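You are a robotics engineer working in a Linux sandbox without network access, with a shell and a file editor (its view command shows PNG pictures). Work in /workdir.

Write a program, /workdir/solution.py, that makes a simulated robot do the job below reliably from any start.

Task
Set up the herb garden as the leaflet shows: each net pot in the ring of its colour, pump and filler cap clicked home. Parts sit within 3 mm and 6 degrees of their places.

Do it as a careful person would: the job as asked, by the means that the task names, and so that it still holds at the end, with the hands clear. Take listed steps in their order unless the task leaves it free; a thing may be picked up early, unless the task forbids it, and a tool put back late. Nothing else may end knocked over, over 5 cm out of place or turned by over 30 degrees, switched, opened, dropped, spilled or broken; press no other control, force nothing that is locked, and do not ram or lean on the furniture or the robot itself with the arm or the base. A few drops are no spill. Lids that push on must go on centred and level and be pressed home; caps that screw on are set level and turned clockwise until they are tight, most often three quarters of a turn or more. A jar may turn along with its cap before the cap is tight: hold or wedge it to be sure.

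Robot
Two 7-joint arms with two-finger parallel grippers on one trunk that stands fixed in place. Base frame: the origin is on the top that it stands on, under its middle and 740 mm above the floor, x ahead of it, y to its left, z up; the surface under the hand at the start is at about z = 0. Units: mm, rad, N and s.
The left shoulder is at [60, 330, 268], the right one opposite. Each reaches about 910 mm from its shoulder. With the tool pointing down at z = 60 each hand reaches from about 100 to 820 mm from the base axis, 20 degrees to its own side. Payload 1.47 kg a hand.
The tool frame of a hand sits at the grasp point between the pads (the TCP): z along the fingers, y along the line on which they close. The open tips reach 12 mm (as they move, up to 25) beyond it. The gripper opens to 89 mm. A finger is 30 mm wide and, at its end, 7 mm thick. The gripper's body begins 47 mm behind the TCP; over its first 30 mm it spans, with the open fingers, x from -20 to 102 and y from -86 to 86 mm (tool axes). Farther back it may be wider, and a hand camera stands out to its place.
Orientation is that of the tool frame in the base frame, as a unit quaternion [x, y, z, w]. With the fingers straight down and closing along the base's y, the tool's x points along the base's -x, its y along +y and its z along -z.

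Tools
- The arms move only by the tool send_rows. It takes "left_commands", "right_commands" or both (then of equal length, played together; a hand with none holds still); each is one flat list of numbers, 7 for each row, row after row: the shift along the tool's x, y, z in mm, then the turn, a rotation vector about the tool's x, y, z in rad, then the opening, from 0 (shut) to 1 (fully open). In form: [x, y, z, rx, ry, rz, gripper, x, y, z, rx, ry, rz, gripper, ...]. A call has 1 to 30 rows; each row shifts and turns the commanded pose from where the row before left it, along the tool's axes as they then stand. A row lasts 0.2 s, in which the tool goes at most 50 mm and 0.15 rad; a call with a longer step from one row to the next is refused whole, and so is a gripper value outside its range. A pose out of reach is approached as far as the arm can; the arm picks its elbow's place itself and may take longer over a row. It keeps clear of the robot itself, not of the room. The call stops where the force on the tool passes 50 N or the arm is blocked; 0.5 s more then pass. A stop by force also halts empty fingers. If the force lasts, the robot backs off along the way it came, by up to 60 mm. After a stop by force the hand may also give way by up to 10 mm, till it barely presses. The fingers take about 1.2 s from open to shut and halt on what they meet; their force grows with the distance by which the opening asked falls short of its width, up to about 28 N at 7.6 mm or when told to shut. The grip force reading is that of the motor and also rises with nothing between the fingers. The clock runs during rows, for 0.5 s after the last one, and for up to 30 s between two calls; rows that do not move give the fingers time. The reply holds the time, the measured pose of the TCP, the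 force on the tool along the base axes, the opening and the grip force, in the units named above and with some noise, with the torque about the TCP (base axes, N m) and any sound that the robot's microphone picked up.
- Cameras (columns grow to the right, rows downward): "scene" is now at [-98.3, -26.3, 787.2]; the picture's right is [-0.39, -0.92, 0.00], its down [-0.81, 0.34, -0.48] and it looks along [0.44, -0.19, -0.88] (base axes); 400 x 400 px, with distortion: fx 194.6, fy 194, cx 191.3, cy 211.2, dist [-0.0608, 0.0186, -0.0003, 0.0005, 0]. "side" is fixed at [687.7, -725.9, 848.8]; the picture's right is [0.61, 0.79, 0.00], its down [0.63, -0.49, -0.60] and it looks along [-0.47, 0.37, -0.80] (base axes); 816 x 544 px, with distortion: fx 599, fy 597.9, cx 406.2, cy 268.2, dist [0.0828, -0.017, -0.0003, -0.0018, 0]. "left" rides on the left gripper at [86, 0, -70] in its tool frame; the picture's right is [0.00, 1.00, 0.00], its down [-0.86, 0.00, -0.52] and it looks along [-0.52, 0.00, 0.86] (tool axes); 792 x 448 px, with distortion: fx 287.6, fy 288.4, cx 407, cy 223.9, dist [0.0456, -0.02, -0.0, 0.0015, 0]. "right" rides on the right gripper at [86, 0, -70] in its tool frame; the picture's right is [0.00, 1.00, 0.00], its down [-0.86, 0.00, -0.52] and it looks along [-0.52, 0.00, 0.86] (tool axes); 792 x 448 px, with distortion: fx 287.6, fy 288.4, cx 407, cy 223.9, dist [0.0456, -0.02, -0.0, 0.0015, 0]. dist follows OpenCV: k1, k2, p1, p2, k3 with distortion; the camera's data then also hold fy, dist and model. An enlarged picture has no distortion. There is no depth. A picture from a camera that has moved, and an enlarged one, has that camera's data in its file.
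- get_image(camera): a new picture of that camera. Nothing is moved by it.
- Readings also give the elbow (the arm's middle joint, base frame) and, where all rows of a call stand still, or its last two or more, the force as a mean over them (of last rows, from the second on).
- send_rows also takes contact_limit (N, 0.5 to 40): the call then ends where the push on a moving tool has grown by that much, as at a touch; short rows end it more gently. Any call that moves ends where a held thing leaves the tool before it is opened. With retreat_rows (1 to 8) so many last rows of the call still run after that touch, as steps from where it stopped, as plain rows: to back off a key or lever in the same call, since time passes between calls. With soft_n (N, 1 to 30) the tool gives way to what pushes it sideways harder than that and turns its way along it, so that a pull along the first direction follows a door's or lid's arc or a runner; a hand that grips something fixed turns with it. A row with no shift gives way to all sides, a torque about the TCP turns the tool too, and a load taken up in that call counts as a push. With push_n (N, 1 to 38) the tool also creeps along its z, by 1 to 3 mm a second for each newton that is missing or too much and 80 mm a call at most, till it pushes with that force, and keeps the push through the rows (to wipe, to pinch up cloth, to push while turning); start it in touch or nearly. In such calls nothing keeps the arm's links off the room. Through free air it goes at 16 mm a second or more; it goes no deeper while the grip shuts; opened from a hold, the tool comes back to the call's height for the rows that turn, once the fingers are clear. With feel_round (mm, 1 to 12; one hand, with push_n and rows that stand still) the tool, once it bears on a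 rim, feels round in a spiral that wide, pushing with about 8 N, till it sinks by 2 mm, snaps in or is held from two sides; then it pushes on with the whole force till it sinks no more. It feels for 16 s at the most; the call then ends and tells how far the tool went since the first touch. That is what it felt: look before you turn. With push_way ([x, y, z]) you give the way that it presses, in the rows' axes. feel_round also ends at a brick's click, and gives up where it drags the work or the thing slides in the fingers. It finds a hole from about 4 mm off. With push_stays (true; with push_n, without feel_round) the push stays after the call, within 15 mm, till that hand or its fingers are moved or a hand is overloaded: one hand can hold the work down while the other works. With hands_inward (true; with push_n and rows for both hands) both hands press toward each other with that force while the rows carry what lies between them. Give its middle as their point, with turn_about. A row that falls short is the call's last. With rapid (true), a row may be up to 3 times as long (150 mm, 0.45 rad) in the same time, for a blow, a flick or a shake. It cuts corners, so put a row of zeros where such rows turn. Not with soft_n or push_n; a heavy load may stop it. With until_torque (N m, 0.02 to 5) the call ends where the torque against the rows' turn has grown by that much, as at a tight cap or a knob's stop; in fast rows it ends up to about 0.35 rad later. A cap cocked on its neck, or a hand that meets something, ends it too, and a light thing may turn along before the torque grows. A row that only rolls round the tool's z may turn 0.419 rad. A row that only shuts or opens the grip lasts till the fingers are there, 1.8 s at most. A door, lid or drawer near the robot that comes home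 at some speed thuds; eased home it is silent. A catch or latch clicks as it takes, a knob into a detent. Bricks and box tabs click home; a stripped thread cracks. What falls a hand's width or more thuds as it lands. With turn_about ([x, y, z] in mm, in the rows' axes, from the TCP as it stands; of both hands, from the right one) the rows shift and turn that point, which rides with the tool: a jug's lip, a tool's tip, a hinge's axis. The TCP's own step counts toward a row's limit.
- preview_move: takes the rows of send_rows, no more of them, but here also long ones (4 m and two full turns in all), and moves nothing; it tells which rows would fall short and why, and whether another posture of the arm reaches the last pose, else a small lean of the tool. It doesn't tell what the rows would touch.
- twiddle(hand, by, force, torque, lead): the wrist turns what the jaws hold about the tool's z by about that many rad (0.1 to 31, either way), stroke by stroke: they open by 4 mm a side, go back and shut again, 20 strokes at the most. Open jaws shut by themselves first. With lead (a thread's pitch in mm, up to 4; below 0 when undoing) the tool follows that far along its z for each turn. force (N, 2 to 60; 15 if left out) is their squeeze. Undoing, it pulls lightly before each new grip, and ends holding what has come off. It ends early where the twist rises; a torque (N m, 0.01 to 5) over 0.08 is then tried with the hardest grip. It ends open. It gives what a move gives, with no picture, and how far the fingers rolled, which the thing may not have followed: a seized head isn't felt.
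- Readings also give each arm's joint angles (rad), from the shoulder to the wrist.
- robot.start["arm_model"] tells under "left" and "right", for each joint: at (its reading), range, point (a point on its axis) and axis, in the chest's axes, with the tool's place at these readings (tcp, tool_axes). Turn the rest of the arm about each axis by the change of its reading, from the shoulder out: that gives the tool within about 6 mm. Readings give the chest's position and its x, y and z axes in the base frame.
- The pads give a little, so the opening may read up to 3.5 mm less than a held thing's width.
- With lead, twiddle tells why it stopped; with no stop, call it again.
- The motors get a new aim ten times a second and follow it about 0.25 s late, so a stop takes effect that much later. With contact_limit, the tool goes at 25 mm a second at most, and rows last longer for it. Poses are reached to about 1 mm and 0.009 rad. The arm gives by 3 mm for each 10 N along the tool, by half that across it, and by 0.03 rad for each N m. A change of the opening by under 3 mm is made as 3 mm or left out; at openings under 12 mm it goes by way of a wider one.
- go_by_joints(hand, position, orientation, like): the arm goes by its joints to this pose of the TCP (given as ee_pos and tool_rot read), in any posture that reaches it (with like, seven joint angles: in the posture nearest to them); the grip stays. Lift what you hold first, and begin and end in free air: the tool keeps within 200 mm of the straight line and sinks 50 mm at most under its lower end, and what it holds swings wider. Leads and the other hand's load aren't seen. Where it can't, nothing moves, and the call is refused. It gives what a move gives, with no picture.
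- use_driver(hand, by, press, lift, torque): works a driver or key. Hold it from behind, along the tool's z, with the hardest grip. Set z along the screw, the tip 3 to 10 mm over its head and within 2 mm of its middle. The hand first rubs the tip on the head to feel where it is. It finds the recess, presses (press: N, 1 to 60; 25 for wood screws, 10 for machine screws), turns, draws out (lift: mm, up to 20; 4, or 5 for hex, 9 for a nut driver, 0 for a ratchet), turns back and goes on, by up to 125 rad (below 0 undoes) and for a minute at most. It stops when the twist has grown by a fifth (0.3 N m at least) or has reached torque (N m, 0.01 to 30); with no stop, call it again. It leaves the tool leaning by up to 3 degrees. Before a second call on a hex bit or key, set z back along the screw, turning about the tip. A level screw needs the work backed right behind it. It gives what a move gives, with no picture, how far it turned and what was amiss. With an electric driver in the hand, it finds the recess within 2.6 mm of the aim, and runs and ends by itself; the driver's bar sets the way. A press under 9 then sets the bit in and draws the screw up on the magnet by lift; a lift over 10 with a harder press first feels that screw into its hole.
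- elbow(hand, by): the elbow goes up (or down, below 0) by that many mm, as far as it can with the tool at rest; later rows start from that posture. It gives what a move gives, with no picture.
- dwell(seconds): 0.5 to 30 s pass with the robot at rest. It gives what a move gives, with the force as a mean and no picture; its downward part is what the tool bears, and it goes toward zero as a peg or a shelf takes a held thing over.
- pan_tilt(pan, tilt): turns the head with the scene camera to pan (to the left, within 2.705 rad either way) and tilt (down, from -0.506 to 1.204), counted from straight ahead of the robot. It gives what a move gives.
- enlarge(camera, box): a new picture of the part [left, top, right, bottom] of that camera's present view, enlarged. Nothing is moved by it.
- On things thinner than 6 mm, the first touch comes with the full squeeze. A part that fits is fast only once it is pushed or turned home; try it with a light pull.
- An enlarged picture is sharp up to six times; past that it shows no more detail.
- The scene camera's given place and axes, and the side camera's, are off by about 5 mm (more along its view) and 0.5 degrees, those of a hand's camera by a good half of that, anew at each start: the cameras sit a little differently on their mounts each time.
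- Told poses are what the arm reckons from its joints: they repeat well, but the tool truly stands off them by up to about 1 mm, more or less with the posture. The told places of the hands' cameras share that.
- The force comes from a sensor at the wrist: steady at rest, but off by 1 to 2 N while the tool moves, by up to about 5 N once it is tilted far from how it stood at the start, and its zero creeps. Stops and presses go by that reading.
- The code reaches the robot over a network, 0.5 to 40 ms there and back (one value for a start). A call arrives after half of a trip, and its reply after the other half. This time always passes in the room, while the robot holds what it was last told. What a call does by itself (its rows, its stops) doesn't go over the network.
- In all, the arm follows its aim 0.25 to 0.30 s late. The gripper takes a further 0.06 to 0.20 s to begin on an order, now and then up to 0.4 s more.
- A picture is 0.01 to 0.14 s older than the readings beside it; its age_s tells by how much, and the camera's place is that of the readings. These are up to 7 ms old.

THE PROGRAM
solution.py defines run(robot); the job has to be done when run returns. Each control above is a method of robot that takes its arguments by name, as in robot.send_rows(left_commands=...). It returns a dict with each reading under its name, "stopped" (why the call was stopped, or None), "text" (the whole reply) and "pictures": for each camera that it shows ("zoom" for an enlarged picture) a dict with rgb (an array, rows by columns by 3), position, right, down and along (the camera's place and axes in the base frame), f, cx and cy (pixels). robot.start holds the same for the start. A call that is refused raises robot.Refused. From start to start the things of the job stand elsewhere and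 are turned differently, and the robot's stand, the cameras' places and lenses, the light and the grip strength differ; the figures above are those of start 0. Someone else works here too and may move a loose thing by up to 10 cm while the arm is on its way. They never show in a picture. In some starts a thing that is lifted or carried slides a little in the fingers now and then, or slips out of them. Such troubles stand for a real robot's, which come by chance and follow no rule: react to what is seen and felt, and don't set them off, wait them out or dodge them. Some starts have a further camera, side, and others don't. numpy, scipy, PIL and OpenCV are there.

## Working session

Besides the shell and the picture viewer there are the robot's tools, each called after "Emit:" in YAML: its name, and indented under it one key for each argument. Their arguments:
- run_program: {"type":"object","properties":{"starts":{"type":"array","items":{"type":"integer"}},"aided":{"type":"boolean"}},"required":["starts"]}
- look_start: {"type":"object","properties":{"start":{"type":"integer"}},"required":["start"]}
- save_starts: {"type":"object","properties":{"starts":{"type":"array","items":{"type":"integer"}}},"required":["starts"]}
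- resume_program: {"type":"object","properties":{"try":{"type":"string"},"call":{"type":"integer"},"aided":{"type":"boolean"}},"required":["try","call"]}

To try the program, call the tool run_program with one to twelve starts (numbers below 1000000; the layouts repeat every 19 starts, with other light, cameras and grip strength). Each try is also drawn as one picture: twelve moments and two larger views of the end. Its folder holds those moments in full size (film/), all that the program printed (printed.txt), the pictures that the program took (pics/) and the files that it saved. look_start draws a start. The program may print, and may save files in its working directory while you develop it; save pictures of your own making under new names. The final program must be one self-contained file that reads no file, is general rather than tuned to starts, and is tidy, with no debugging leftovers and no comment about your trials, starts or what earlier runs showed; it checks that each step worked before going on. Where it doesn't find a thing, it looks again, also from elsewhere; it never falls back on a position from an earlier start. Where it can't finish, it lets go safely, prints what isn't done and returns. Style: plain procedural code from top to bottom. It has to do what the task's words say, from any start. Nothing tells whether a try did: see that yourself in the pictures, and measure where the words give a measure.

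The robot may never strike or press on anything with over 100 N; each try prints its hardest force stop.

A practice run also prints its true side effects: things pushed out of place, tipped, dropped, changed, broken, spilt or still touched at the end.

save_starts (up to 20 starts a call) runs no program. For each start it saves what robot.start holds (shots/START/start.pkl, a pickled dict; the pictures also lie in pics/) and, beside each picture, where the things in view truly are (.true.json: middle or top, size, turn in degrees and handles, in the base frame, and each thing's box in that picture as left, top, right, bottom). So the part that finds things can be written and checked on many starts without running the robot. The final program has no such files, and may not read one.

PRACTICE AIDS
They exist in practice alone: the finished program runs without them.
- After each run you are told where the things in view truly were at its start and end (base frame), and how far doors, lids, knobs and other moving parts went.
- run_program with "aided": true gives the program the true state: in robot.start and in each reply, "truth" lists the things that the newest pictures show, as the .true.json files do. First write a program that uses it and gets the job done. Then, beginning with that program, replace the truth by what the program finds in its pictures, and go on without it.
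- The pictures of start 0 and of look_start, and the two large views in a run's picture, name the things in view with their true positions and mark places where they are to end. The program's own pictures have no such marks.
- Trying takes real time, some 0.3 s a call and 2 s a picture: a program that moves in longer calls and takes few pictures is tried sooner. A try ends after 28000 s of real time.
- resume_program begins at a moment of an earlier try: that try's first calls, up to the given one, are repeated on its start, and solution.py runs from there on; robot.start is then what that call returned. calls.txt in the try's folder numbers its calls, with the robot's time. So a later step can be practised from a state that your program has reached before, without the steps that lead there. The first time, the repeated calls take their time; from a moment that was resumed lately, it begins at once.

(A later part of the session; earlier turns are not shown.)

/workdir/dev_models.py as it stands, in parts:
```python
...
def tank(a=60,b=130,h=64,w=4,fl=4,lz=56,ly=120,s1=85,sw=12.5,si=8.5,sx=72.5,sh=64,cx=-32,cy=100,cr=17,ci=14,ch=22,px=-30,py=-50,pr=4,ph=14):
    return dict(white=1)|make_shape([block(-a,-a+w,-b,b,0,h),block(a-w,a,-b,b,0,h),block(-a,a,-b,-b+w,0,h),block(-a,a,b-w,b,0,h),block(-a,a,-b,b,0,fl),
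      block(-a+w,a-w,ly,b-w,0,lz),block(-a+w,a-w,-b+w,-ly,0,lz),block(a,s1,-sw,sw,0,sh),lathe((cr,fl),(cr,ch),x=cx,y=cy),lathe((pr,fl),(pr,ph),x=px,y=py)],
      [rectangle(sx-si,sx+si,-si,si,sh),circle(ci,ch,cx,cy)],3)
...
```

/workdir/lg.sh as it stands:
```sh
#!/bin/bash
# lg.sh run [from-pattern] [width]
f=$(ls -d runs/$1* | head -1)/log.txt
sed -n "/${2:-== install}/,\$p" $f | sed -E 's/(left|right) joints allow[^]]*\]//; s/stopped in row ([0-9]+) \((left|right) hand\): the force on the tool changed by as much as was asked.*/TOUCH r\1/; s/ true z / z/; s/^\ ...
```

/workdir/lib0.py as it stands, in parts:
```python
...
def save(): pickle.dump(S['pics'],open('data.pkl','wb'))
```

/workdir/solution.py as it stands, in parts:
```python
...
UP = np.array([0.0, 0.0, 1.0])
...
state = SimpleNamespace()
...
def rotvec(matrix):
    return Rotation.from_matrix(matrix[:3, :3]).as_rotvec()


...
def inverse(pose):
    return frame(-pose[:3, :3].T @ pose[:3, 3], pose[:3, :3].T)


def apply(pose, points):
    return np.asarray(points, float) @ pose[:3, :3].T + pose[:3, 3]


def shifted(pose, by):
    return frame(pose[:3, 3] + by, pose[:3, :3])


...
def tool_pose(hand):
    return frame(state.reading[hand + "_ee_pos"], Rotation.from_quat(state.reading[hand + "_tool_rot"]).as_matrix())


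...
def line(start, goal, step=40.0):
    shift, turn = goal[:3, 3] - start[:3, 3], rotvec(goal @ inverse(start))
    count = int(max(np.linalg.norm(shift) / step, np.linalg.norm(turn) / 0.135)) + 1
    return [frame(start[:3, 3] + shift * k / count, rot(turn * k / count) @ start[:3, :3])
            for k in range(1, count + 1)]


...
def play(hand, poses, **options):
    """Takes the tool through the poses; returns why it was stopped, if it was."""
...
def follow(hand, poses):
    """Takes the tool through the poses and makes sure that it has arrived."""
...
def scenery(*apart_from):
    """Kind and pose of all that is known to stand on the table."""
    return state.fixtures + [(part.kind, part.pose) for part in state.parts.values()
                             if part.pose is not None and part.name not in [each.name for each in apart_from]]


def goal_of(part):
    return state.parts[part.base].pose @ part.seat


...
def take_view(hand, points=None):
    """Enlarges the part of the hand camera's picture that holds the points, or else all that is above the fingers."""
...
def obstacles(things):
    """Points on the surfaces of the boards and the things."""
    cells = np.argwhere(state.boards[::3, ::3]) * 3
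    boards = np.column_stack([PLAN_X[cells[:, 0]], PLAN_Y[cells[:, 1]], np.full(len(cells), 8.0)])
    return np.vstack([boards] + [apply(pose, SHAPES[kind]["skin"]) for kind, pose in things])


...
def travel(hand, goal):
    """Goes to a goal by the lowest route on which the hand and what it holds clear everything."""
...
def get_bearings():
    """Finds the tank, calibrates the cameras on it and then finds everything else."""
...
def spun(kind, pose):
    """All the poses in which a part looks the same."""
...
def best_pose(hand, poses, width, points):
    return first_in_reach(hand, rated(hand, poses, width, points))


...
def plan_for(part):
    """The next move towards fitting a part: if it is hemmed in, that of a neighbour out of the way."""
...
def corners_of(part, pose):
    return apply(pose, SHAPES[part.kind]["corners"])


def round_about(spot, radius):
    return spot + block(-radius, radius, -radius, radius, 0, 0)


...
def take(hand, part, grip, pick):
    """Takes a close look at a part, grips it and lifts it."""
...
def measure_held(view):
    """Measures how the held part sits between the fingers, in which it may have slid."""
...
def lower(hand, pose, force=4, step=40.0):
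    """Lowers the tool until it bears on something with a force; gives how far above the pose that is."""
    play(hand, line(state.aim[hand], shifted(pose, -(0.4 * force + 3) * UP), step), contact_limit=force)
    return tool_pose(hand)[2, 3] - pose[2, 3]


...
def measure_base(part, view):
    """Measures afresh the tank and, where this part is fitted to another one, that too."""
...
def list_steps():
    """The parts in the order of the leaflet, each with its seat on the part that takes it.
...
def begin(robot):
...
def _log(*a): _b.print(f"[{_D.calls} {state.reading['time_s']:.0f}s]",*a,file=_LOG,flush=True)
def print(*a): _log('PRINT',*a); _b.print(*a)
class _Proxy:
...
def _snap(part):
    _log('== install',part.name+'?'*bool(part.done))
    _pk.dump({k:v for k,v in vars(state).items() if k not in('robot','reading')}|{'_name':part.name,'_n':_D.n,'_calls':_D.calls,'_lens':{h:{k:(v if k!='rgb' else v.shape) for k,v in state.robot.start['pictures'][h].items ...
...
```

View /workdir/pics/a.png

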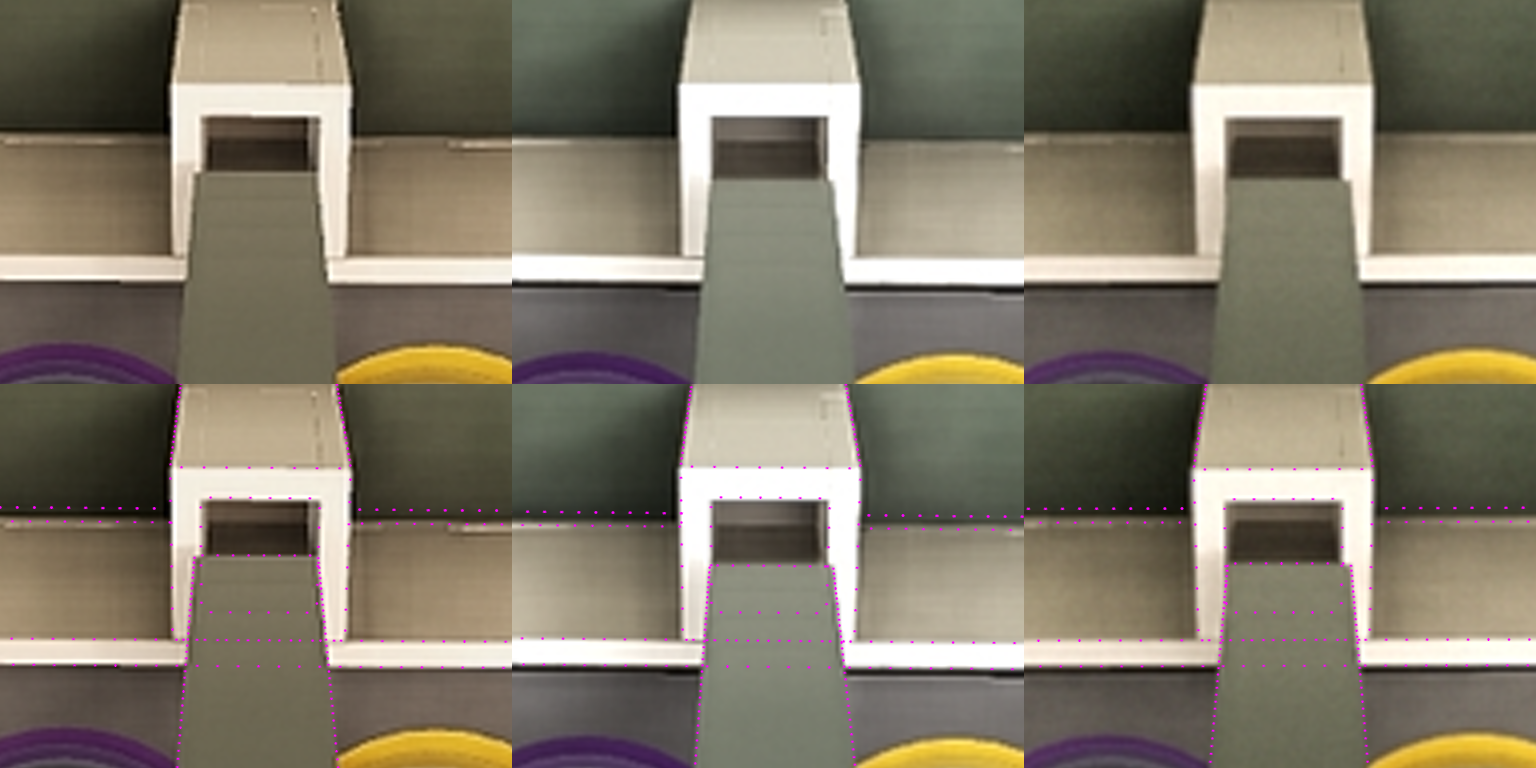

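```bash
cd /workdir && cat build.py && cat > exp_post.py <<'E'

def run(robot):
    robot=_Proxy(robot)
    try:
        begin(robot); get_bearings(); list_steps(); part=state.parts['post']; _snap(part)
        plan=plan_for(part); hand=plan.hand; take(hand,part,plan.grip,plan.pick)
        held=state.held; free=44.5
        pose = best_pose(hand, [each @ inverse(held.pose) for each in spun(part.kind, goal_of(part))], held.width, obstacles(scenery(part)))
        seat = inverse(goal_of(part)) @ pose @ held.pose
        travel(hand, shifted(pose, (free + 22) * UP))
        def foot(): return apply(tool_pose(hand)@held.pose@inverse(seat),[0,0,0])-goal_of(part)[:3,3]
        for off in [(0,0),(0.6,0),(-0.6,0),(1.2,0),(-1.2,0),(1.8,0),(-1.8,0),(0,0.6),(0,-0.6),(0,1.2),(0,-1.2),(0,1.8),(0,-1.8)]:
            view = take_view(hand, np.vstack([corners_of(part, tool_pose(hand) @ held.pose), round_about(goal_of(part)[:3, 3] + free * UP, 60)]))
            measure_held(view); measure_base(part, view)
            pose = shifted(goal_of(part) @ seat @ inverse(held.pose),[*off,0])
            goal=shifted(pose,(free+3)*UP)
            follow(hand, line(state.aim[hand], goal)); errs=[foot()[:2]-off]
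            for k in range(3):
                state.aim[hand]=tool_pose(hand); play(hand,[goal,goal]); errs.append(foot()[:2]-off)
            state.aim[hand]=goal
            v=take_view(hand, round_about(goal_of(part)[:3, 3] + free * UP, 20))
            pickle_extra=_pk.dump(dict(post=tool_pose(hand)@held.pose,tank=state.parts['tank'].pose),open(f"x{v['id']:03d}.pkl",'wb'))
            play(hand,line(state.aim[hand],shifted(pose,(free-10)*UP),3),contact_limit=3)
            _log('EXP',off,'servo',' '.join(str(e.round(2)) for e in errs),'-> foot',(foot()-free*UP).round(2),'F',state.reading[hand+'_force'],'v',v['id'])
            follow(hand, line(state.aim[hand], shifted(pose, (free + 22) * UP), 10))
    except Exception:
        _log(_tb.format_exc()); _b.print(_tb.format_exc()[-200:])
E
python build.py && cat exp_post.py >> solution.py
```

```text
import glob,sys,base64,zlib
src=''.join(open(f).read() for f in sorted(glob.glob('/workdir/src/*.py')))
a=sys.argv[1:]
if a[:1]!=['final']:
    src+=open('/workdir/tail.py').read()
    src+='_RESUME=%r\n_COUNT=%d\n'%(base64.b64encode(zlib.compress(open(a[0],'rb').read())) if a else None,int(a[1]) if len(a)>1 else 99)
open('/workdir/solution.py','w').write(src)
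compile(src,'solution.py','exec'); print(len(src.splitlines()),'lines')
1715 lines
```

Emit:
run_program:
  starts: [0,3,5,7]
  aided: true

```text
start 0: the program ran to its end; ended at 247 s after 211 calls; force stops 0; side effects: herb post is still touched; picture: runs/020_start0/film.png
truly, at the start (base frame, mm): red level float middle [463.0, -563.0, 43.0], turned -177.0 degrees; planting deck middle [234.0, 115.0, 32.0], turned -91.0 degrees; green net pot middle [240.0, -528.0, 30.0], turned -90.0 degrees; seed plug middle [395.0, -376.0, 35.0], turned -90.0 degrees; clear dome middle [320.0, -376.0, 26.0], turned -90.0 degrees; purple net pot middle [203.0, -300.0, 22.0], turned -4.0 degrees; seed plug middle [395.0, -452.0, 35.0], turned -90.0 degrees; clear dome middle [320.0, -452.0, 26.0], turned -90.0 degrees; yellow net pot middle [84.0, -568.0, 22.0], turned -175.0 degrees; seed plug middle [395.0, -528.0, 35.0], turned -90.0 degrees; clear dome middle [320.0, -528.0, 26.0], turned -90.0 degrees; orange net pot middle [151.0, -450.0, 22.0], turned 162.0 degrees; seed plug middle [427.0, -616.0, 35.0], turned 32.0 degrees; clear dome middle [320.0, -604.0, 26.0], turned -90.0 degrees; lamp post middle [427.0, 11.0, 93.0], turned -91.0 degrees; grow lamp middle [372.0, 112.0, 28.0], turned -91.0 degrees
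truly, at the end (base frame, mm): red level float middle [463.0, -563.0, 43.0], turned -177.0 degrees; planting deck middle [234.0, 115.0, 32.0], turned -91.0 degrees; green net pot middle [240.0, -528.0, 30.0], turned -90.0 degrees; seed plug middle [395.0, -376.0, 35.0], turned -90.0 degrees; clear dome middle [320.0, -376.0, 26.0], turned -90.0 degrees; purple net pot middle [203.0, -300.0, 22.0], turned -4.0 degrees; seed plug middle [395.0, -452.0, 35.0], turned -90.0 degrees; clear dome middle [320.0, -452.0, 26.0], turned -90.0 degrees; yellow net pot middle [84.0, -568.0, 22.0], turned -175.0 degrees; seed plug middle [395.0, -528.0, 35.0], turned -90.0 degrees; clear dome middle [320.0, -528.0, 26.0], turned -90.0 degrees; orange net pot middle [151.0, -450.0, 22.0], turned 162.0 degrees; seed plug middle [427.0, -616.0, 35.0], turned 32.0 degrees; clear dome middle [320.0, -604.0, 26.0], turned -90.0 degrees; lamp post middle [380.0, -181.0, 171.0], turned -90.0 degrees; grow lamp middle [372.0, 112.0, 28.0], turned -91.0 degrees

start 3: the program ran to its end; ended at 238 s after 209 calls; force stops 0; side effects: herb post is still touched; picture: runs/020_start3/film.png
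truly, at the start (base frame, mm): red level float middle [385.0, -71.0, 43.0], turned -100.0 degrees; planting deck middle [201.0, 459.0, 32.0], turned -82.0 degrees; green net pot middle [190.0, -178.0, 30.0], turned -90.0 degrees; seed plug middle [353.0, 3.0, 35.0], turned 53.0 degrees; clear dome middle [246.0, -20.0, 26.0], turned -157.0 degrees; purple net pot middle [159.0, 112.0, 22.0], turned 3.0 degrees; seed plug middle [322.0, -128.0, 35.0], turned -90.0 degrees; clear dome middle [270.0, -102.0, 26.0], turned -90.0 degrees; yellow net pot middle [23.0, -235.0, 22.0], turned -37.0 degrees; seed plug middle [345.0, -178.0, 35.0], turned -90.0 degrees; clear dome middle [270.0, -178.0, 26.0], turned -90.0 degrees; orange net pot middle [75.0, -76.0, 22.0], turned 100.0 degrees; seed plug middle [257.0, -276.0, 35.0], turned 45.0 degrees; clear dome middle [423.0, -261.0, 26.0], turned 174.0 degrees; lamp post middle [407.0, 386.0, 93.0], turned -82.0 degrees; grow lamp middle [380.0, 553.0, 19.0], turned 38.0 degrees
truly, at the end (base frame, mm): red level float middle [385.0, -71.0, 43.0], turned -100.0 degrees; planting deck middle [201.0, 459.0, 32.0], turned -82.0 degrees; green net pot middle [190.0, -178.0, 30.0], turned -90.0 degrees; seed plug middle [353.0, 3.0, 35.0], turned 53.0 degrees; clear dome middle [246.0, -20.0, 26.0], turned -157.0 degrees; purple net pot middle [159.0, 112.0, 22.0], turned 3.0 degrees; seed plug middle [322.0, -128.0, 35.0], turned -90.0 degrees; clear dome middle [270.0, -102.0, 26.0], turned -90.0 degrees; yellow net pot middle [23.0, -235.0, 22.0], turned -37.0 degrees; seed plug middle [345.0, -178.0, 35.0], turned -90.0 degrees; clear dome middle [270.0, -178.0, 26.0], turned -90.0 degrees; orange net pot middle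 [75.0, -76.0, 22.0], turned 100.0 degrees; seed plug middle [257.0, -276.0, 35.0], turned 45.0 degrees; clear dome middle [423.0, -261.0, 26.0], turned 174.0 degrees; lamp post middle [329.0, 168.0, 171.0], turned -90.0 degrees; grow lamp middle [380.0, 553.0, 19.0], turned 38.0 degrees

start 5: the program ran to its end; ended at 228 s after 209 calls; force stops 0; side effects: herb post is still touched; picture: runs/020_start5/film.png
truly, at the start (base frame, mm): red level float middle [400.0, -115.0, 43.0], turned 58.0 degrees; planting deck middle [217.0, 454.0, 32.0], turned -88.0 degrees; green net pot middle [190.0, -178.0, 30.0], turned -90.0 degrees; seed plug middle [345.0, -26.0, 35.0], turned -90.0 degrees; clear dome middle [270.0, -26.0, 26.0], turned -90.0 degrees; purple net pot middle [155.0, 61.0, 17.0], turned 29.0 degrees; seed plug middle [357.0, -77.0, 35.0], turned 93.0 degrees; clear dome middle [270.0, -102.0, 26.0], turned -90.0 degrees; yellow net pot middle [70.0, -216.0, 22.0], turned 134.0 degrees; seed plug middle [330.0, -156.0, 35.0], turned -143.0 degrees; clear dome middle [270.0, -178.0, 26.0], turned -90.0 degrees; orange net pot middle [174.0, -56.0, 30.0], turned 48.0 degrees; seed plug middle [415.0, -240.0, 35.0], turned 65.0 degrees; clear dome middle [218.0, -263.0, 26.0], turned -64.0 degrees; lamp post middle [415.0, 361.0, 93.0], turned -88.0 degrees; grow lamp middle [355.0, 459.0, 28.0], turned -88.0 degrees
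truly, at the end (base frame, mm): red level float middle [400.0, -115.0, 43.0], turned 58.0 degrees; planting deck middle [217.0, 454.0, 32.0], turned -88.0 degrees; green net pot middle [190.0, -178.0, 30.0], turned -90.0 degrees; seed plug middle [345.0, -26.0, 35.0], turned -90.0 degrees; clear dome middle [270.0, -26.0, 26.0], turned -90.0 degrees; purple net pot middle [155.0, 61.0, 17.0], turned 29.0 degrees; seed plug middle [357.0, -77.0, 35.0], turned 93.0 degrees; clear dome middle [270.0, -102.0, 26.0], turned -90.0 degrees; yellow net pot middle [70.0, -216.0, 22.0], turned 134.0 degrees; seed plug middle [330.0, -156.0, 35.0], turned -143.0 degrees; clear dome middle [270.0, -178.0, 26.0], turned -90.0 degrees; orange net pot middle [174.0, -56.0, 30.0], turned 48.0 degrees; seed plug middle [415.0, -240.0, 35.0], turned 65.0 degrees; clear dome middle [218.0, -263.0, 26.0], turned -64.0 degrees; lamp post middle [327.0, 169.0, 171.0], turned -90.0 degrees; grow lamp middle [355.0, 459.0, 28.0], turned -88.0 degrees

start 7: the program ran to its end; ended at 244 s after 213 calls; force stops 0; side effects: herb post is still touched; picture: runs/020_start7/film.png
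truly, at the start (base frame, mm): red level float middle [465.0, -452.0, 43.0], turned -90.0 degrees; planting deck middle [275.0, 125.0, 32.0], turned -90.0 degrees; green net pot middle [240.0, -528.0, 30.0], turned -90.0 degrees; seed plug middle [395.0, -376.0, 35.0], turned -90.0 degrees; clear dome middle [311.0, -357.0, 26.0], turned 134.0 degrees; purple net pot middle [167.0, -367.0, 17.0], turned -105.0 degrees; seed plug middle [382.0, -423.0, 35.0], turned -66.0 degrees; clear dome middle [320.0, -452.0, 26.0], turned -90.0 degrees; yellow net pot middle [79.0, -572.0, 22.0], turned -164.0 degrees; seed plug middle [426.0, -511.0, 35.0], turned -115.0 degrees; clear dome middle [320.0, -528.0, 26.0], turned -90.0 degrees; orange net pot middle [45.0, -434.0, 22.0], turned -30.0 degrees; seed plug middle [432.0, -587.0, 35.0], turned -70.0 degrees; clear dome middle [320.0, -604.0, 26.0], turned -90.0 degrees; lamp post middle [470.0, 25.0, 93.0], turned -90.0 degrees; grow lamp middle [413.0, 125.0, 28.0], turned -90.0 degrees
truly, at the end (base frame, mm): red level float middle [465.0, -452.0, 43.0], turned -90.0 degrees; planting deck middle [275.0, 125.0, 32.0], turned -90.0 degrees; green net pot middle [240.0, -528.0, 30.0], turned -90.0 degrees; seed plug middle [395.0, -376.0, 35.0], turned -90.0 degrees; clear dome middle [311.0, -357.0, 26.0], turned 134.0 degrees; purple net pot middle [167.0, -367.0, 17.0], turned -105.0 degrees; seed plug middle [382.0, -423.0, 35.0], turned -66.0 degrees; clear dome middle [320.0, -452.0, 26.0], turned -90.0 degrees; yellow net pot middle [79.0, -572.0, 22.0], turned -164.0 degrees; seed plug middle [426.0, -511.0, 35.0], turned -115.0 degrees; clear dome middle [320.0, -528.0, 26.0], turned -90.0 degrees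; orange net pot middle [45.0, -434.0, 22.0], turned -30.0 degrees; seed plug middle [432.0, -587.0, 35.0], turned -70.0 degrees; clear dome middle [320.0, -604.0, 26.0], turned -90.0 degrees; lamp post middle [378.0, -180.0, 171.0], turned -90.0 degrees; grow lamp middle [413.0, 125.0, 28.0], turned -90.0 degrees
```

```bash
cd /workdir && for s in 0 3 5 7; do echo "--- $s"; grep EXP runs/020_start$s/log.txt | sed -E 's/^\[[0-9 s]+\] EXP //; s/ +/ /g' | cut -c1-150; done
```

```text
--- 0
(0, 0) servo [ 1.21 -0.44] [-1.12 0.41] [ 0.91 -0.64] [-1.28 1.45] -> foot [ -0.98 1.22 -10.3 ] F [0.5, -0.2, -0.3] v 31
(0.6, 0) servo [-0.84 -0.69] [0.92 0.92] [-0.54 0.09] [-0.04 -0.19] -> foot [ -0.07 -0.04 -10.27] F [-0.7, 0.6, 0.7] v 33
(-0.6, 0) servo [0.25 0.13] [ 0.45 -0.17] [ 0.35 -0.17] [-0.7 -0.33] -> foot [ -1.1 0.2 -10.22] F [0.7, 0.2, -0.2] v 35
(1.2, 0) servo [0.15 0.81] [-0.78 -0.22] [ 1.5 -0.46] [-0.05 0.21] -> foot [0.85 0.71 0.37] F [0.0, -0.3, 0.4] v 37
(-1.2, 0) servo [-0.91 -1.32] [-0.29 0.99] [-0.28 0.9 ] [ 1.61 -1.29] -> foot [ 0.21 -1.2 0.22] F [0.4, -0.3, 0.6] v 39
(1.8, 0) servo [-0.81 -0.09] [0.59 0.31] [-0.91 -0.29] [ 0.51 -0.85] -> foot [ 2.91 -0.65 0.64] F [0.1, -0.6, 0.6] v 41
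(-1.8, 0) servo [-0.37 0.21] [0.19 1.45] [-0.14 0.33] [-0.64 -0.87] -> foot [-1.34 -0.87 -0.37] F [0.4, -0.2, 0.0] v 43
(0, 0.6) servo [-0.67 -0.66] [1.39 1.15] [-0.89 -0.6 ] [-0.47 -0.76] -> foot [-0.37 0.27 -9.7 ] F [0.4, 0.1, 0.0] v 45
(0, -0.6) servo [-0.88 -0.78] [0.88 0.84] [ 0.22 -0.39] [0.18 1.14] -> foot [-0.28 0.38 -9.75] F [-0.4, -0.3, -0.3] v 47
(0, 1.2) servo [-0.14 0.09] [ 0.82 -0.05] [ 0.26 -0.21] [-1.07 0.23] -> foot [ -1.17 1. -10.07] F [0.8, -0.8, -0.2] v 49
(0, -1.2) servo [-0.81 -0.12] [ 0.85 -0.68] [0.08 1.14] [-0.81 -0.12] -> foot [ 0.12 -0.92 0.22] F [0.4, -0.3, 0.9] v 51
(0, 1.8) servo [-0.26 -0.71] [1.13 0.01] [-1.02 -0.73] [0.89 1.66] -> foot [0.69 3.33 0.19] F [0.1, -0.2, 0.8] v 53
(0, -1.8) servo [-0.54 -0.5 ] [ 0.01 -0.77] [0.02 0.95] [ 0.91 -0.77] -> foot [ 0.48 -2.47 0.24] F [0.3, -0.5, 0.9] v 55
--- 3
(0, 0) servo [ 0.57 -0.55] [ 0.3 -0.11] [ 0.4 -0.11] [-0.13 -0.11] -> foot [ -0.3 0.12 -10.28] F [0.5, 0.5, -0.4] v 31
(0.6, 0) servo [0.23 1.09] [-0.86 -0.27] [ 0.66 -0.77] [0.1 1.12] -> foot [ 0.7 0.92 -10.24] F [0.1, -0.2, -0.4] v 33
(-0.6, 0) servo [ 0.11 -1.21] [-0.22 0.45] [-0.22 0.45] [0.81 0.39] -> foot [-0.29 0.32 -9.72] F [0.2, 0.2, -0.4] v 35
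(1.2, 0) servo [ 0.53 -0.37] [0.5 0.19] [-1.13 0.99] [ 1.33 -1.37] -> foot [ 1.73 -1.04 0.18] F [0.3, 0.0, -0.3] v 37
(-1.2, 0) servo [-0.4 0.1] [1.03 0.32] [-1.4 -0.43] [0.91 0.35] -> foot [-0.49 0.55 -9.87] F [-0.2, -0.1, -0.2] v 39
(1.8, 0) servo [ 0.11 -0.56] [0.9 0.8] [-1.19 -0.96] [ 0.11 -0.66] -> foot [ 1.81 -0.76 0.03] F [0.1, 0.1, 0.6] v 41
(-1.8, 0) servo [-0.37 1.03] [ 0.76 -0.53] [-0.78 0.84] [ 0.56 -0.63] -> foot [-0.54 -1.33 0.43] F [0.4, -0.1, 0.5] v 43
(0, 0.6) servo [-1.01 0.7 ] [ 0.85 -1.73] [0.09 0.8 ] [-0.91 0.6 ] -> foot [-0.54 1.2 -9.58] F [0.7, -0.2, -1.2] v 45
(0, -0.6) servo [0.62 0.87] [-0.41 -0.46] [-0.41 -0.36] [ 1.04 -0.48] -> foot [ 0.81 -0.12 -10.33] F [0.0, 0.8, -0.3] v 47
(0, 1.2) servo [ 0.29 -0.39] [0.77 1.23] [-1.04 -0.42] [ 0.19 -0.53] -> foot [ 0.36 0.7 -9.74] F [-0.3, 0.2, -0.7] v 49
(0, -1.2) servo [-0.73 0.43] [ 0.5 -0.39] [-0.59 -0.69] [0.83 1.06] -> foot [ 0.6 0.26 -10.27] F [0.2, 1.6, -0.2] v 51
(0, 1.8) servo [0.24 0.54] [ 0.54 -0.26] [0.34 0.64] [-0.43 -0.69] -> foot [ 0.07 0.51 -10.44] F [0.2, 0.1, -1.2] v 53
(0, -1.8) servo [-0.04 0.4 ] [-1.06 -1.26] [0.86 0.9 ] [ 0.47 -0.6 ] -> foot [ 0.13 -2.4 0.14] F [0.3, 0.4, 0.5] v 55
--- 5
(0, 0) servo [-0.76 0.47] [ 0.01 -1.1 ] [0.82 0.62] [-0.52 0.07] -> foot [ 0.51 -0.43 -9.93] F [0.8, 0.3, -0.3] v 31
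(0.6, 0) servo [0.26 0.62] [-0.97 0.38] [-0.42 -2.07] [1.46 1.02] -> foot [ 1.53 0.45 -9.75] F [0.3, -0.7, -0.8] v 33
(-0.6, 0) servo [0.92 0.87] [-0.01 -0.23] [-0.28 1.09] [ 0.92 -0.79] -> foot [ 0.02 -1.52 -9.57] F [1.3, 0.5, -0.6] v 35
(1.2, 0) servo [ 0.3 -0.42] [-0.04 1.15] [-0.8 -0.62] [ 0.3 -1.32] -> foot [ 1.5 -1.12 -9.61] F [0.2, 0.4, -0.5] v 37
(-1.2, 0) servo [-0.61 1.26] [-0.03 -0.31] [ 0.87 -0.61] [ 0.43 -0.71] -> foot [-0.93 -1.01 0.05] F [0.6, 0.3, 0.0] v 39
(1.8, 0) servo [-0.59 0.02] [-0.69 0.15] [1.84 1.23] [-0.59 -0.78] -> foot [ 1.21 -0.38 -10.49] F [0.3, 0.6, -0.7] v 41
(-1.8, 0) servo [-0.08 -0.31] [-0.51 -0.23] [0.49 0.17] [-0.51 -0.61] -> foot [-2.01 -0.81 0.03] F [0.1, 0.8, 0.3] v 43
(0, 0.6) servo [-0.5 0.91] [-0.26 -0.33] [ 0.84 -0.11] [-0.36 -0.21] -> foot [0.04 0.19 0.02] F [0.1, 0.7, 0.1] v 45
(0, -0.6) servo [-0.23 -0.05] [-0.22 0.07] [-0.22 0.07] [-0.23 0.15] -> foot [ 0.41 -0.71 -9.08] F [1.1, 1.1, -0.5] v 47
(0, 1.2) servo [-0.35 -0.34] [-1.02 0.91] [1.79 0.32] [-0.45 -0.32] -> foot [ 0.89 0.08 -9.28] F [0.5, 0.6, -0.8] v 49
(0, -1.2) servo [0.17 0.98] [-1.1 -0.33] [-0.02 -0.73] [-0.03 -0.95] -> foot [ 0.37 -1.72 -0.16] F [0.2, 0.6, -0.7] v 51
(0, 1.8) servo [-0.27 0.82] [0.53 0.04] [ 0.63 -0.06] [-0.67 -0.36] -> foot [-0.37 1.24 0.16] F [0.2, 1.0, 0.2] v 53
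(0, -1.8) servo [-0.06 0.32] [ 0.04 -0.58] [0.04 0.42] [ 0.04 -0.68] -> foot [ 0.87 -2.48 -0.16] F [0.3, 0.6, -0.2] v 55
--- 7
(0, 0) servo [ 0.75 -0.28] [-0.71 0.13] [0.84 0.05] [-0.56 0.45] -> foot [-0.05 0.25 0.32] F [0.1, -0.1, 0.5] v 31
(0.6, 0) servo [-0.91 -0.51] [0.24 0.38] [0.66 0.62] [-0.24 -0.61] -> foot [ 0.19 -1.14 -9.89] F [0.6, -0.5, 0.0] v 33
(-0.6, 0) servo [ 0.63 -0.18] [-0.59 -0.05] [-0.39 1.05] [ 0.24 -0.28] -> foot [-0.19 -1.44 -9.76] F [0.1, -0.7, -0.1] v 35
(1.2, 0) servo [ 0.54 -0.54] [ 0.44 -0.54] [-0.16 0.96] [0.44 0.06] -> foot [ 1.74 -0.77 -0.97] F [-0.1, -0.4, -0.1] v 37
(-1.2, 0) servo [-0.62 0.23] [0.04 1.22] [-0.22 -1.07] [ 0.5 -0.96] -> foot [ -0.17 -1.4 -10.2 ] F [0.4, -0.6, 0.1] v 39
(1.8, 0) servo [0.85 0.77] [ 0.19 -0.55] [-1.44 -0.36] [0.52 0.47] -> foot [2.52 0.37 0.53] F [-0.3, -0.1, 0.3] v 41
(-1.8, 0) servo [-0. 0.13] [ 0.1 -0.07] [0.16 0.02] [ 0.09 -0.5 ] -> foot [-1.41 -0.3 0.66] F [-0.3, 0.0, 0.6] v 43
(0, 0.6) servo [-0.36 0.64] [-0.46 0.44] [-0.06 -0.66] [0.53 0.41] -> foot [0.73 1.11 0.34] F [-0.3, -0.3, 0.3] v 45
(0, -0.6) servo [-0.34 0.25] [-0.24 0.05] [ 0.76 -0.15] [-0.14 0.25] -> foot [ -0.1 -0.91 -10.01] F [0.5, -0.2, -0.1] v 47
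(0, 1.2) servo [-0.36 0.17] [ 0.55 -0.02] [-0.95 -0.76] [1.44 0.9 ] -> foot [0.51 1.87 0.49] F [-0.3, 0.0, 0.4] v 49
(0, -1.2) servo [-0.21 -0.23] [ 0.7 -0.63] [0.32 1.12] [-0.33 -0.33] -> foot [-0.03 -1.53 -9.67] F [0.3, -0.2, -0.4] v 51
(0, 1.8) servo [-0.14 0.08] [-0.37 -0.06] [ 0.3 -0.12] [ 0.3 -0.22] -> foot [0.7 1.78 0.5 ] F [-0.3, -0.1, 0.4] v 53
(0, -1.8) servo [-0.01 0.1 ] [-0.01 0.1 ] [ 0.79 -0.4 ] [-1.1 0.66] -> foot [-0.04 -1.37 -9.41] F [0.8, 0.0, -0.5] v 55
```

```bash
cd /workdir && cat > exp_deck.py <<'E'

def run(robot):
    robot=_Proxy(robot)
    try:
        begin(robot); get_bearings(); list_steps(); part=state.parts['deck']; _snap(part); tank=state.parts['tank']; t0=tank.pose
        plan=plan_for(part); hand=plan.hand; take(hand,part,plan.grip,plan.pick)
        held=state.held; free=8.5
        pose = best_pose(hand, [each @ inverse(held.pose) for each in spun(part.kind, goal_of(part))], held.width, obstacles(scenery(part)))
        seat = inverse(goal_of(part)) @ pose @ held.pose
        travel(hand, shifted(pose, 60 * UP))
        def look(by):
            follow(hand, line(state.aim[hand], shifted(pose, np.array(by,float))))
            view = take_view(hand, np.vstack([corners_of(part, tool_pose(hand) @ held.pose), round_about(goal_of(part)[:3, 3] + free * UP, 60)]))
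            measure_held(view); measure_base(part, view)
            return goal_of(part) @ seat @ inverse(held.pose)
        ref=pose; out=[]
        for by in [(70,0,69),(0,0,44),(0,0,25),(0,0,14),(0,0,14)]:
            p=look(by); out.append(f"{(apply(p,apply(inverse(ref),goal_of(part)[:3,3]))-goal_of(part)[:3,3]).round(1)} t{(tank.pose[:2,3]-t0[:2,3]).round(1)} y{np.degrees(rotvec(p@inverse(ref)))[2]:.2f}")
        _log('EXP',' | '.join(out))
        for off in [(0,0),(0,0.8),(0,-0.8),(0.8,0),(-0.8,0),(0,1.6),(0,-1.6),(1.6,0),(-1.6,0)]:
            pose=look((0,0,16))
            follow(hand, line(state.aim[hand], shifted(pose,[*off,free+3])))
            short=lower(hand,shifted(pose,[*off,0]))
            _log('EXP',off,'at',(apply(tool_pose(hand)@held.pose,[0,0,0])-goal_of(part)[:3,3]).round(1),'tank',(tank.pose[:2,3]-t0[:2,3]).round(1))
            follow(hand, line(state.aim[hand], shifted(pose, 16 * UP), 10))
    except Exception:
        _log(_tb.format_exc()); _b.print(_tb.format_exc()[-200:])
E
python build.py && cat exp_deck.py >> solution.py
```

```text
1715 lines
```

Emit:
run_program:
  starts: [1,2,4]
  aided: true

```text
start 1: the program ran to its end; ended at 138 s after 108 calls; force stops 0; side effects: herb deck is still touched; picture: runs/021_start1/film.png
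truly, at the start (base frame, mm): red level float middle [442.0, -137.0, 43.0], turned 35.0 degrees; planting deck middle [236.0, 464.0, 32.0], turned -99.0 degrees; green net pot middle [258.0, -246.0, 30.0], turned 89.0 degrees; seed plug middle [395.0, -76.0, 35.0], turned -90.0 degrees; clear dome middle [320.0, -76.0, 26.0], turned -90.0 degrees; purple net pot middle [244.0, -94.0, 30.0], turned 11.0 degrees; seed plug middle [395.0, -152.0, 35.0], turned -90.0 degrees; clear dome middle [320.0, -152.0, 26.0], turned -90.0 degrees; yellow net pot middle [240.0, -304.0, 30.0], turned -90.0 degrees; seed plug middle [460.0, -278.0, 35.0], turned 149.0 degrees; clear dome middle [320.0, -228.0, 26.0], turned -90.0 degrees; orange net pot middle [181.0, 3.0, 22.0], turned 146.0 degrees; seed plug middle [473.0, -381.0, 13.0], turned 179.0 degrees; clear dome middle [350.0, -305.0, 26.0], turned -5.0 degrees; lamp post middle [413.0, 337.0, 93.0], turned -99.0 degrees; grow lamp middle [440.0, 483.0, 19.0], turned 17.0 degrees
truly, at the end (base frame, mm): red level float middle [442.0, -137.0, 43.0], turned 35.0 degrees; planting deck middle [306.0, 119.0, 111.0], turned -90.0 degrees; green net pot middle [258.0, -246.0, 30.0], turned 89.0 degrees; seed plug middle [395.0, -76.0, 35.0], turned -90.0 degrees; clear dome middle [320.0, -76.0, 26.0], turned -90.0 degrees; purple net pot middle [244.0, -94.0, 30.0], turned 11.0 degrees; seed plug middle [395.0, -152.0, 35.0], turned -90.0 degrees; clear dome middle [320.0, -152.0, 26.0], turned -90.0 degrees; yellow net pot middle [240.0, -304.0, 30.0], turned -90.0 degrees; seed plug middle [460.0, -278.0, 35.0], turned 149.0 degrees; clear dome middle [320.0, -228.0, 26.0], turned -90.0 degrees; orange net pot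 middle [181.0, 3.0, 22.0], turned 146.0 degrees; seed plug middle [473.0, -381.0, 13.0], turned 179.0 degrees; clear dome middle [350.0, -305.0, 26.0], turned -5.0 degrees; lamp post middle [413.0, 337.0, 93.0], turned -99.0 degrees; grow lamp middle [440.0, 483.0, 19.0], turned 17.0 degrees
w)
                        ~~~~~~~~~~~~^^^^^^^^^^^^
  File "solution.py", line 1439, in measure_base
    raise Trouble("the tank is not where it was")
<run_path>.Trouble: the tank is not where it was

start 2: the program ran to its end; ended at 141 s after 111 calls; force stops 0; side effects: herb deck is still touched; picture: runs/021_start2/film.png
truly, at the start (base frame, mm): red level float middle [418.0, -135.0, 43.0], turned 0.0 degrees; planting deck middle [234.0, 410.0, 32.0], turned -84.0 degrees; green net pot middle [169.0, -262.0, 22.0], turned 121.0 degrees; seed plug middle [395.0, -76.0, 35.0], turned -90.0 degrees; clear dome middle [320.0, -76.0, 26.0], turned -90.0 degrees; purple net pot middle [230.0, -58.0, 30.0], turned 76.0 degrees; seed plug middle [422.0, -191.0, 35.0], turned -72.0 degrees; clear dome middle [320.0, -152.0, 26.0], turned -90.0 degrees; yellow net pot middle [240.0, -304.0, 30.0], turned -90.0 degrees; seed plug middle [420.0, -242.0, 35.0], turned -87.0 degrees; clear dome middle [320.0, -228.0, 26.0], turned -90.0 degrees; orange net pot middle [149.0, -105.0, 22.0], turned -132.0 degrees; seed plug middle [366.0, -308.0, 35.0], turned -92.0 degrees; clear dome middle [484.0, -339.0, 23.0], turned -127.0 degrees; lamp post middle [438.0, 330.0, 93.0], turned -84.0 degrees; grow lamp middle [426.0, 436.0, 19.0], turned -22.0 degrees
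truly, at the end (base frame, mm): red level float middle [418.0, -135.0, 43.0], turned 0.0 degrees; planting deck middle [307.0, 120.0, 110.0], turned -90.0 degrees; green net pot middle [169.0, -262.0, 22.0], turned 121.0 degrees; seed plug middle [395.0, -76.0, 35.0], turned -90.0 degrees; clear dome middle [320.0, -76.0, 26.0], turned -90.0 degrees; purple net pot middle [230.0, -58.0, 30.0], turned 76.0 degrees; seed plug middle [422.0, -191.0, 35.0], turned -72.0 degrees; clear dome middle [320.0, -152.0, 26.0], turned -90.0 degrees; yellow net pot middle [240.0, -304.0, 30.0], turned -90.0 degrees; seed plug middle [420.0, -242.0, 35.0], turned -87.0 degrees; clear dome middle [320.0, -228.0, 26.0], turned -90.0 degrees; orange net pot middle [149.0, -105.0, 22.0], turned -132.0 degrees; seed plug middle [366.0, -308.0, 35.0], turned -92.0 degrees; clear dome middle [484.0, -339.0, 23.0], turned -127.0 degrees; lamp post middle [438.0, 330.0, 93.0], turned -84.0 degrees; grow lamp middle [426.0, 436.0, 19.0], turned -22.0 degrees
w)
                        ~~~~~~~~~~~~^^^^^^^^^^^^
  File "solution.py", line 1439, in measure_base
    raise Trouble("the tank is not where it was")
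<run_path>.Trouble: the tank is not where it was

start 4: the program ran to its end; ended at 167 s after 130 calls; force stops 0; side effects: none; picture: runs/021_start4/film.png
truly, at the start (base frame, mm): red level float middle [428.0, -474.0, 43.0], turned -75.0 degrees; planting deck middle [247.0, 254.0, 32.0], turned -101.0 degrees; green net pot middle [238.0, -447.0, 30.0], turned -113.0 degrees; seed plug middle [418.0, -211.0, 13.0], turned 180.0 degrees; clear dome middle [314.0, -250.0, 26.0], turned -177.0 degrees; purple net pot middle [240.0, -276.0, 30.0], turned -90.0 degrees; seed plug middle [478.0, -284.0, 35.0], turned -81.0 degrees; clear dome middle [320.0, -352.0, 26.0], turned -90.0 degrees; yellow net pot middle [136.0, -491.0, 22.0], turned 170.0 degrees; seed plug middle [397.0, -399.0, 35.0], turned 124.0 degrees; clear dome middle [327.0, -422.0, 26.0], turned 8.0 degrees; orange net pot middle [166.0, -207.0, 22.0], turned -133.0 degrees; seed plug middle [429.0, -526.0, 35.0], turned -146.0 degrees; clear dome middle [322.0, -520.0, 26.0], turned 56.0 degrees; lamp post middle [419.0, 118.0, 93.0], turned -101.0 degrees; grow lamp middle [383.0, 227.0, 28.0], turned -101.0 degrees
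truly, at the end (base frame, mm): red level float middle [428.0, -474.0, 43.0], turned -75.0 degrees; planting deck middle [306.0, -80.0, 68.0], turned -90.0 degrees; green net pot middle [238.0, -447.0, 30.0], turned -113.0 degrees; seed plug middle [418.0, -211.0, 13.0], turned 180.0 degrees; clear dome middle [314.0, -250.0, 26.0], turned -177.0 degrees; purple net pot middle [240.0, -276.0, 30.0], turned -90.0 degrees; seed plug middle [478.0, -284.0, 35.0], turned -81.0 degrees; clear dome middle [320.0, -352.0, 26.0], turned -90.0 degrees; yellow net pot middle [136.0, -491.0, 22.0], turned 170.0 degrees; seed plug middle [397.0, -399.0, 35.0], turned 124.0 degrees; clear dome middle [327.0, -422.0, 26.0], turned 8.0 degrees; orange net pot middle [166.0, -207.0, 22.0], turned -133.0 degrees; seed plug middle [429.0, -526.0, 35.0], turned -146.0 degrees; clear dome middle [322.0, -520.0, 26.0], turned 56.0 degrees; lamp post middle [419.0, 118.0, 93.0], turned -101.0 degrees; grow lamp middle [383.0, 227.0, 28.0], turned -101.0 degrees
n follow
    stopped = play(hand, [*poses, goal])
  File "solution.py", line 732, in play
    raise Trouble(f"the {state.held.part.name} has slipped out")
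<run_path>.Trouble: the deck has slipped out
```

```bash
cd /workdir && for s in 1 2 4; do echo "--- $s"; grep -E "EXP|plan|Error|Trouble" runs/021_start$s/log.txt | sed -E 's/^\[[0-9 s]+\] (EXP)? *//; s/ +/ /g' | cut -c1-250; done
```

```text
--- 1
plan deck [234.5, 464.9, 20.8] yaw -8.5 lean 0.0 -> left w 11.2 pitch -0.25 polar [197.7, 0.84, 59.61, 0.58, -0.14, 0.21] rest None 0.1s
 raise Trouble("the tank is not where it was")
<run_path>.Trouble: the tank is not where it was
--- 2
plan deck [234.1, 409.9, 18.9] yaw 5.7 lean 0.0 -> left w 11.2 pitch -0.45 polar [155.24, 0.59, 58.98, 1.08, -0.4, 0.21] rest None 0.2s
 raise Trouble("the tank is not where it was")
<run_path>.Trouble: the tank is not where it was
--- 4
plan deck [247.7, 252.9, 20.5] yaw -11.2 lean 0.0 -> right w 11.2 pitch 0.00 polar [608.86, 1.33, 56.3, 0.04, 0.0, -0.0] rest None 0.2s
[1. 0.6 4. ] t[0.4 0.3] y-0.12 | [0.4 0.7 4.2] t[-0.1 0.4] y-0.25 | [1. 1.2 4.7] t[0.4 0.9] y-0.13 | [1.4 0.7 4. ] t[0.8 0.4] y-0.03 | [1.4 0.7 3.9] t[0.7 0.5] y-0.14
(0, 0) at [1. 0.6 1.4] tank [0.7 0.8]
(0, 0.8) at [-0.4 -0. 0.4] tank [0.2 0.5]
 raise Trouble(f"the {state.held.part.name} has slipped out")
<run_path>.Trouble: the deck has slipped out
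```

```bash
cd /workdir && for s in 1 2 4; do echo "--- $s"; ./lg.sh 021_start$s "plan deck" 170| grep -E " v[0-9]+ |rows|lower" | tail -7; done; python - <<'E'
import glob
from PIL import Image
fs=[sorted(glob.glob(f'/workdir/runs/021_start{s}/o*.jpg'))[k] for s,k in ((1,-2),(1,-1),(2,-1),(4,-1))]
W=Image.new('RGB',(1584,896))
for k,f in enumerate(fs): W.paste(Image.open(f),(k%2*792,k//2*448))
W.save('/workdir/pics/a.png')
E
```

```text
--- 1
97 v29 deck e0.90 m1.90 [234.5, 465.1, 20.5] yaw -8.6 lean 0.1 | err [-1.4, 1.1, -0.3] z[20.0, 43.0] tilt 0
106 v30 in hand e0.85 d [0.3 0.  0.2] [ 4.  1. -1.] | err [-0.1, 1.1, 0.6] z[124.0, 148.0] tilt 0
106 v30 tank e0.80 m1.80 [305.8, 120.0, -0.6] yaw 0.0 lean 0.0 
108 v31 in hand e0.80 d [-0.1  0.  -0.1] [ 3. -0. -1.] | err [-0.9, 1.6, 0.3] z[99.0, 122.0] tilt 0
108 v31 tank e0.00 m0.00 [305.8, 120.0, -0.6] yaw 0.0 lean 0.0 
108 v31 tank e0.00 m0.00 [305.8, 120.0, -0.6] yaw 0.0 lean 0.0 
--- 2
100 v29 deck e0.86 m1.86 [233.5, 410.4, 20.5] yaw 5.7 lean 0.2 | err [-0.5, 0.4, -0.2] z[20.0, 43.0] tilt 0
109 v30 in hand e0.81 d [ 1.  -0.4 -0.2] [ 5. -2. -1.] | err [-0.0, -0.4, 0.1] z[124.0, 148.0] tilt 0
109 v30 tank e0.83 m1.83 [307.1, 119.3, -0.4] yaw -0.1 lean 0.0 
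111 v31 in hand e0.80 d [ 0.  -0.  -0.1] [-0.  0. -0.] | err [-0.7, -0.2, 1.0] z[98.0, 122.0] tilt 0
111 v31 tank e0.00 m0.00 [307.1, 119.3, -0.4] yaw -0.1 lean 0.0 
111 v31 tank e0.00 m0.00 [307.1, 119.3, -0.4] yaw -0.1 lean 0.0 
--- 4
121 lower off [0.54 0.37 0.91] F [0.0, 0.1, 0.1] 
124 v36 in hand e0.86 d [-0.1  0.5 -2.7] [-59.  -5.   1.] | err [0.1, -1.0, 0.2] z[69.0, 101.0] tilt 3
124 v36 tank e0.68 m1.68 [307.0, -80.9, -0.2] yaw -0.0 lean 0.0 
126 lower off [-0.17 -0.77  0.66] F [0.0, -0.2, -1.5] 
129 v37 in hand e0.87 d [ 0.1 -0.1 -0.4] [ 0.  1. -1.] | err [0.9, -1.3, 0.3] z[71.0, 95.0] tilt 0
129 v37 tank e0.87 m1.87 [307.3, -80.7, 0.0] yaw -0.1 lean 0.0 
130 rows {} pos [265.0, -80.2, 107.2] F [-0.3, -0.4, -0.1] w 0.0 |  stopped in row 2 (right hand): the held thing left the tool
```

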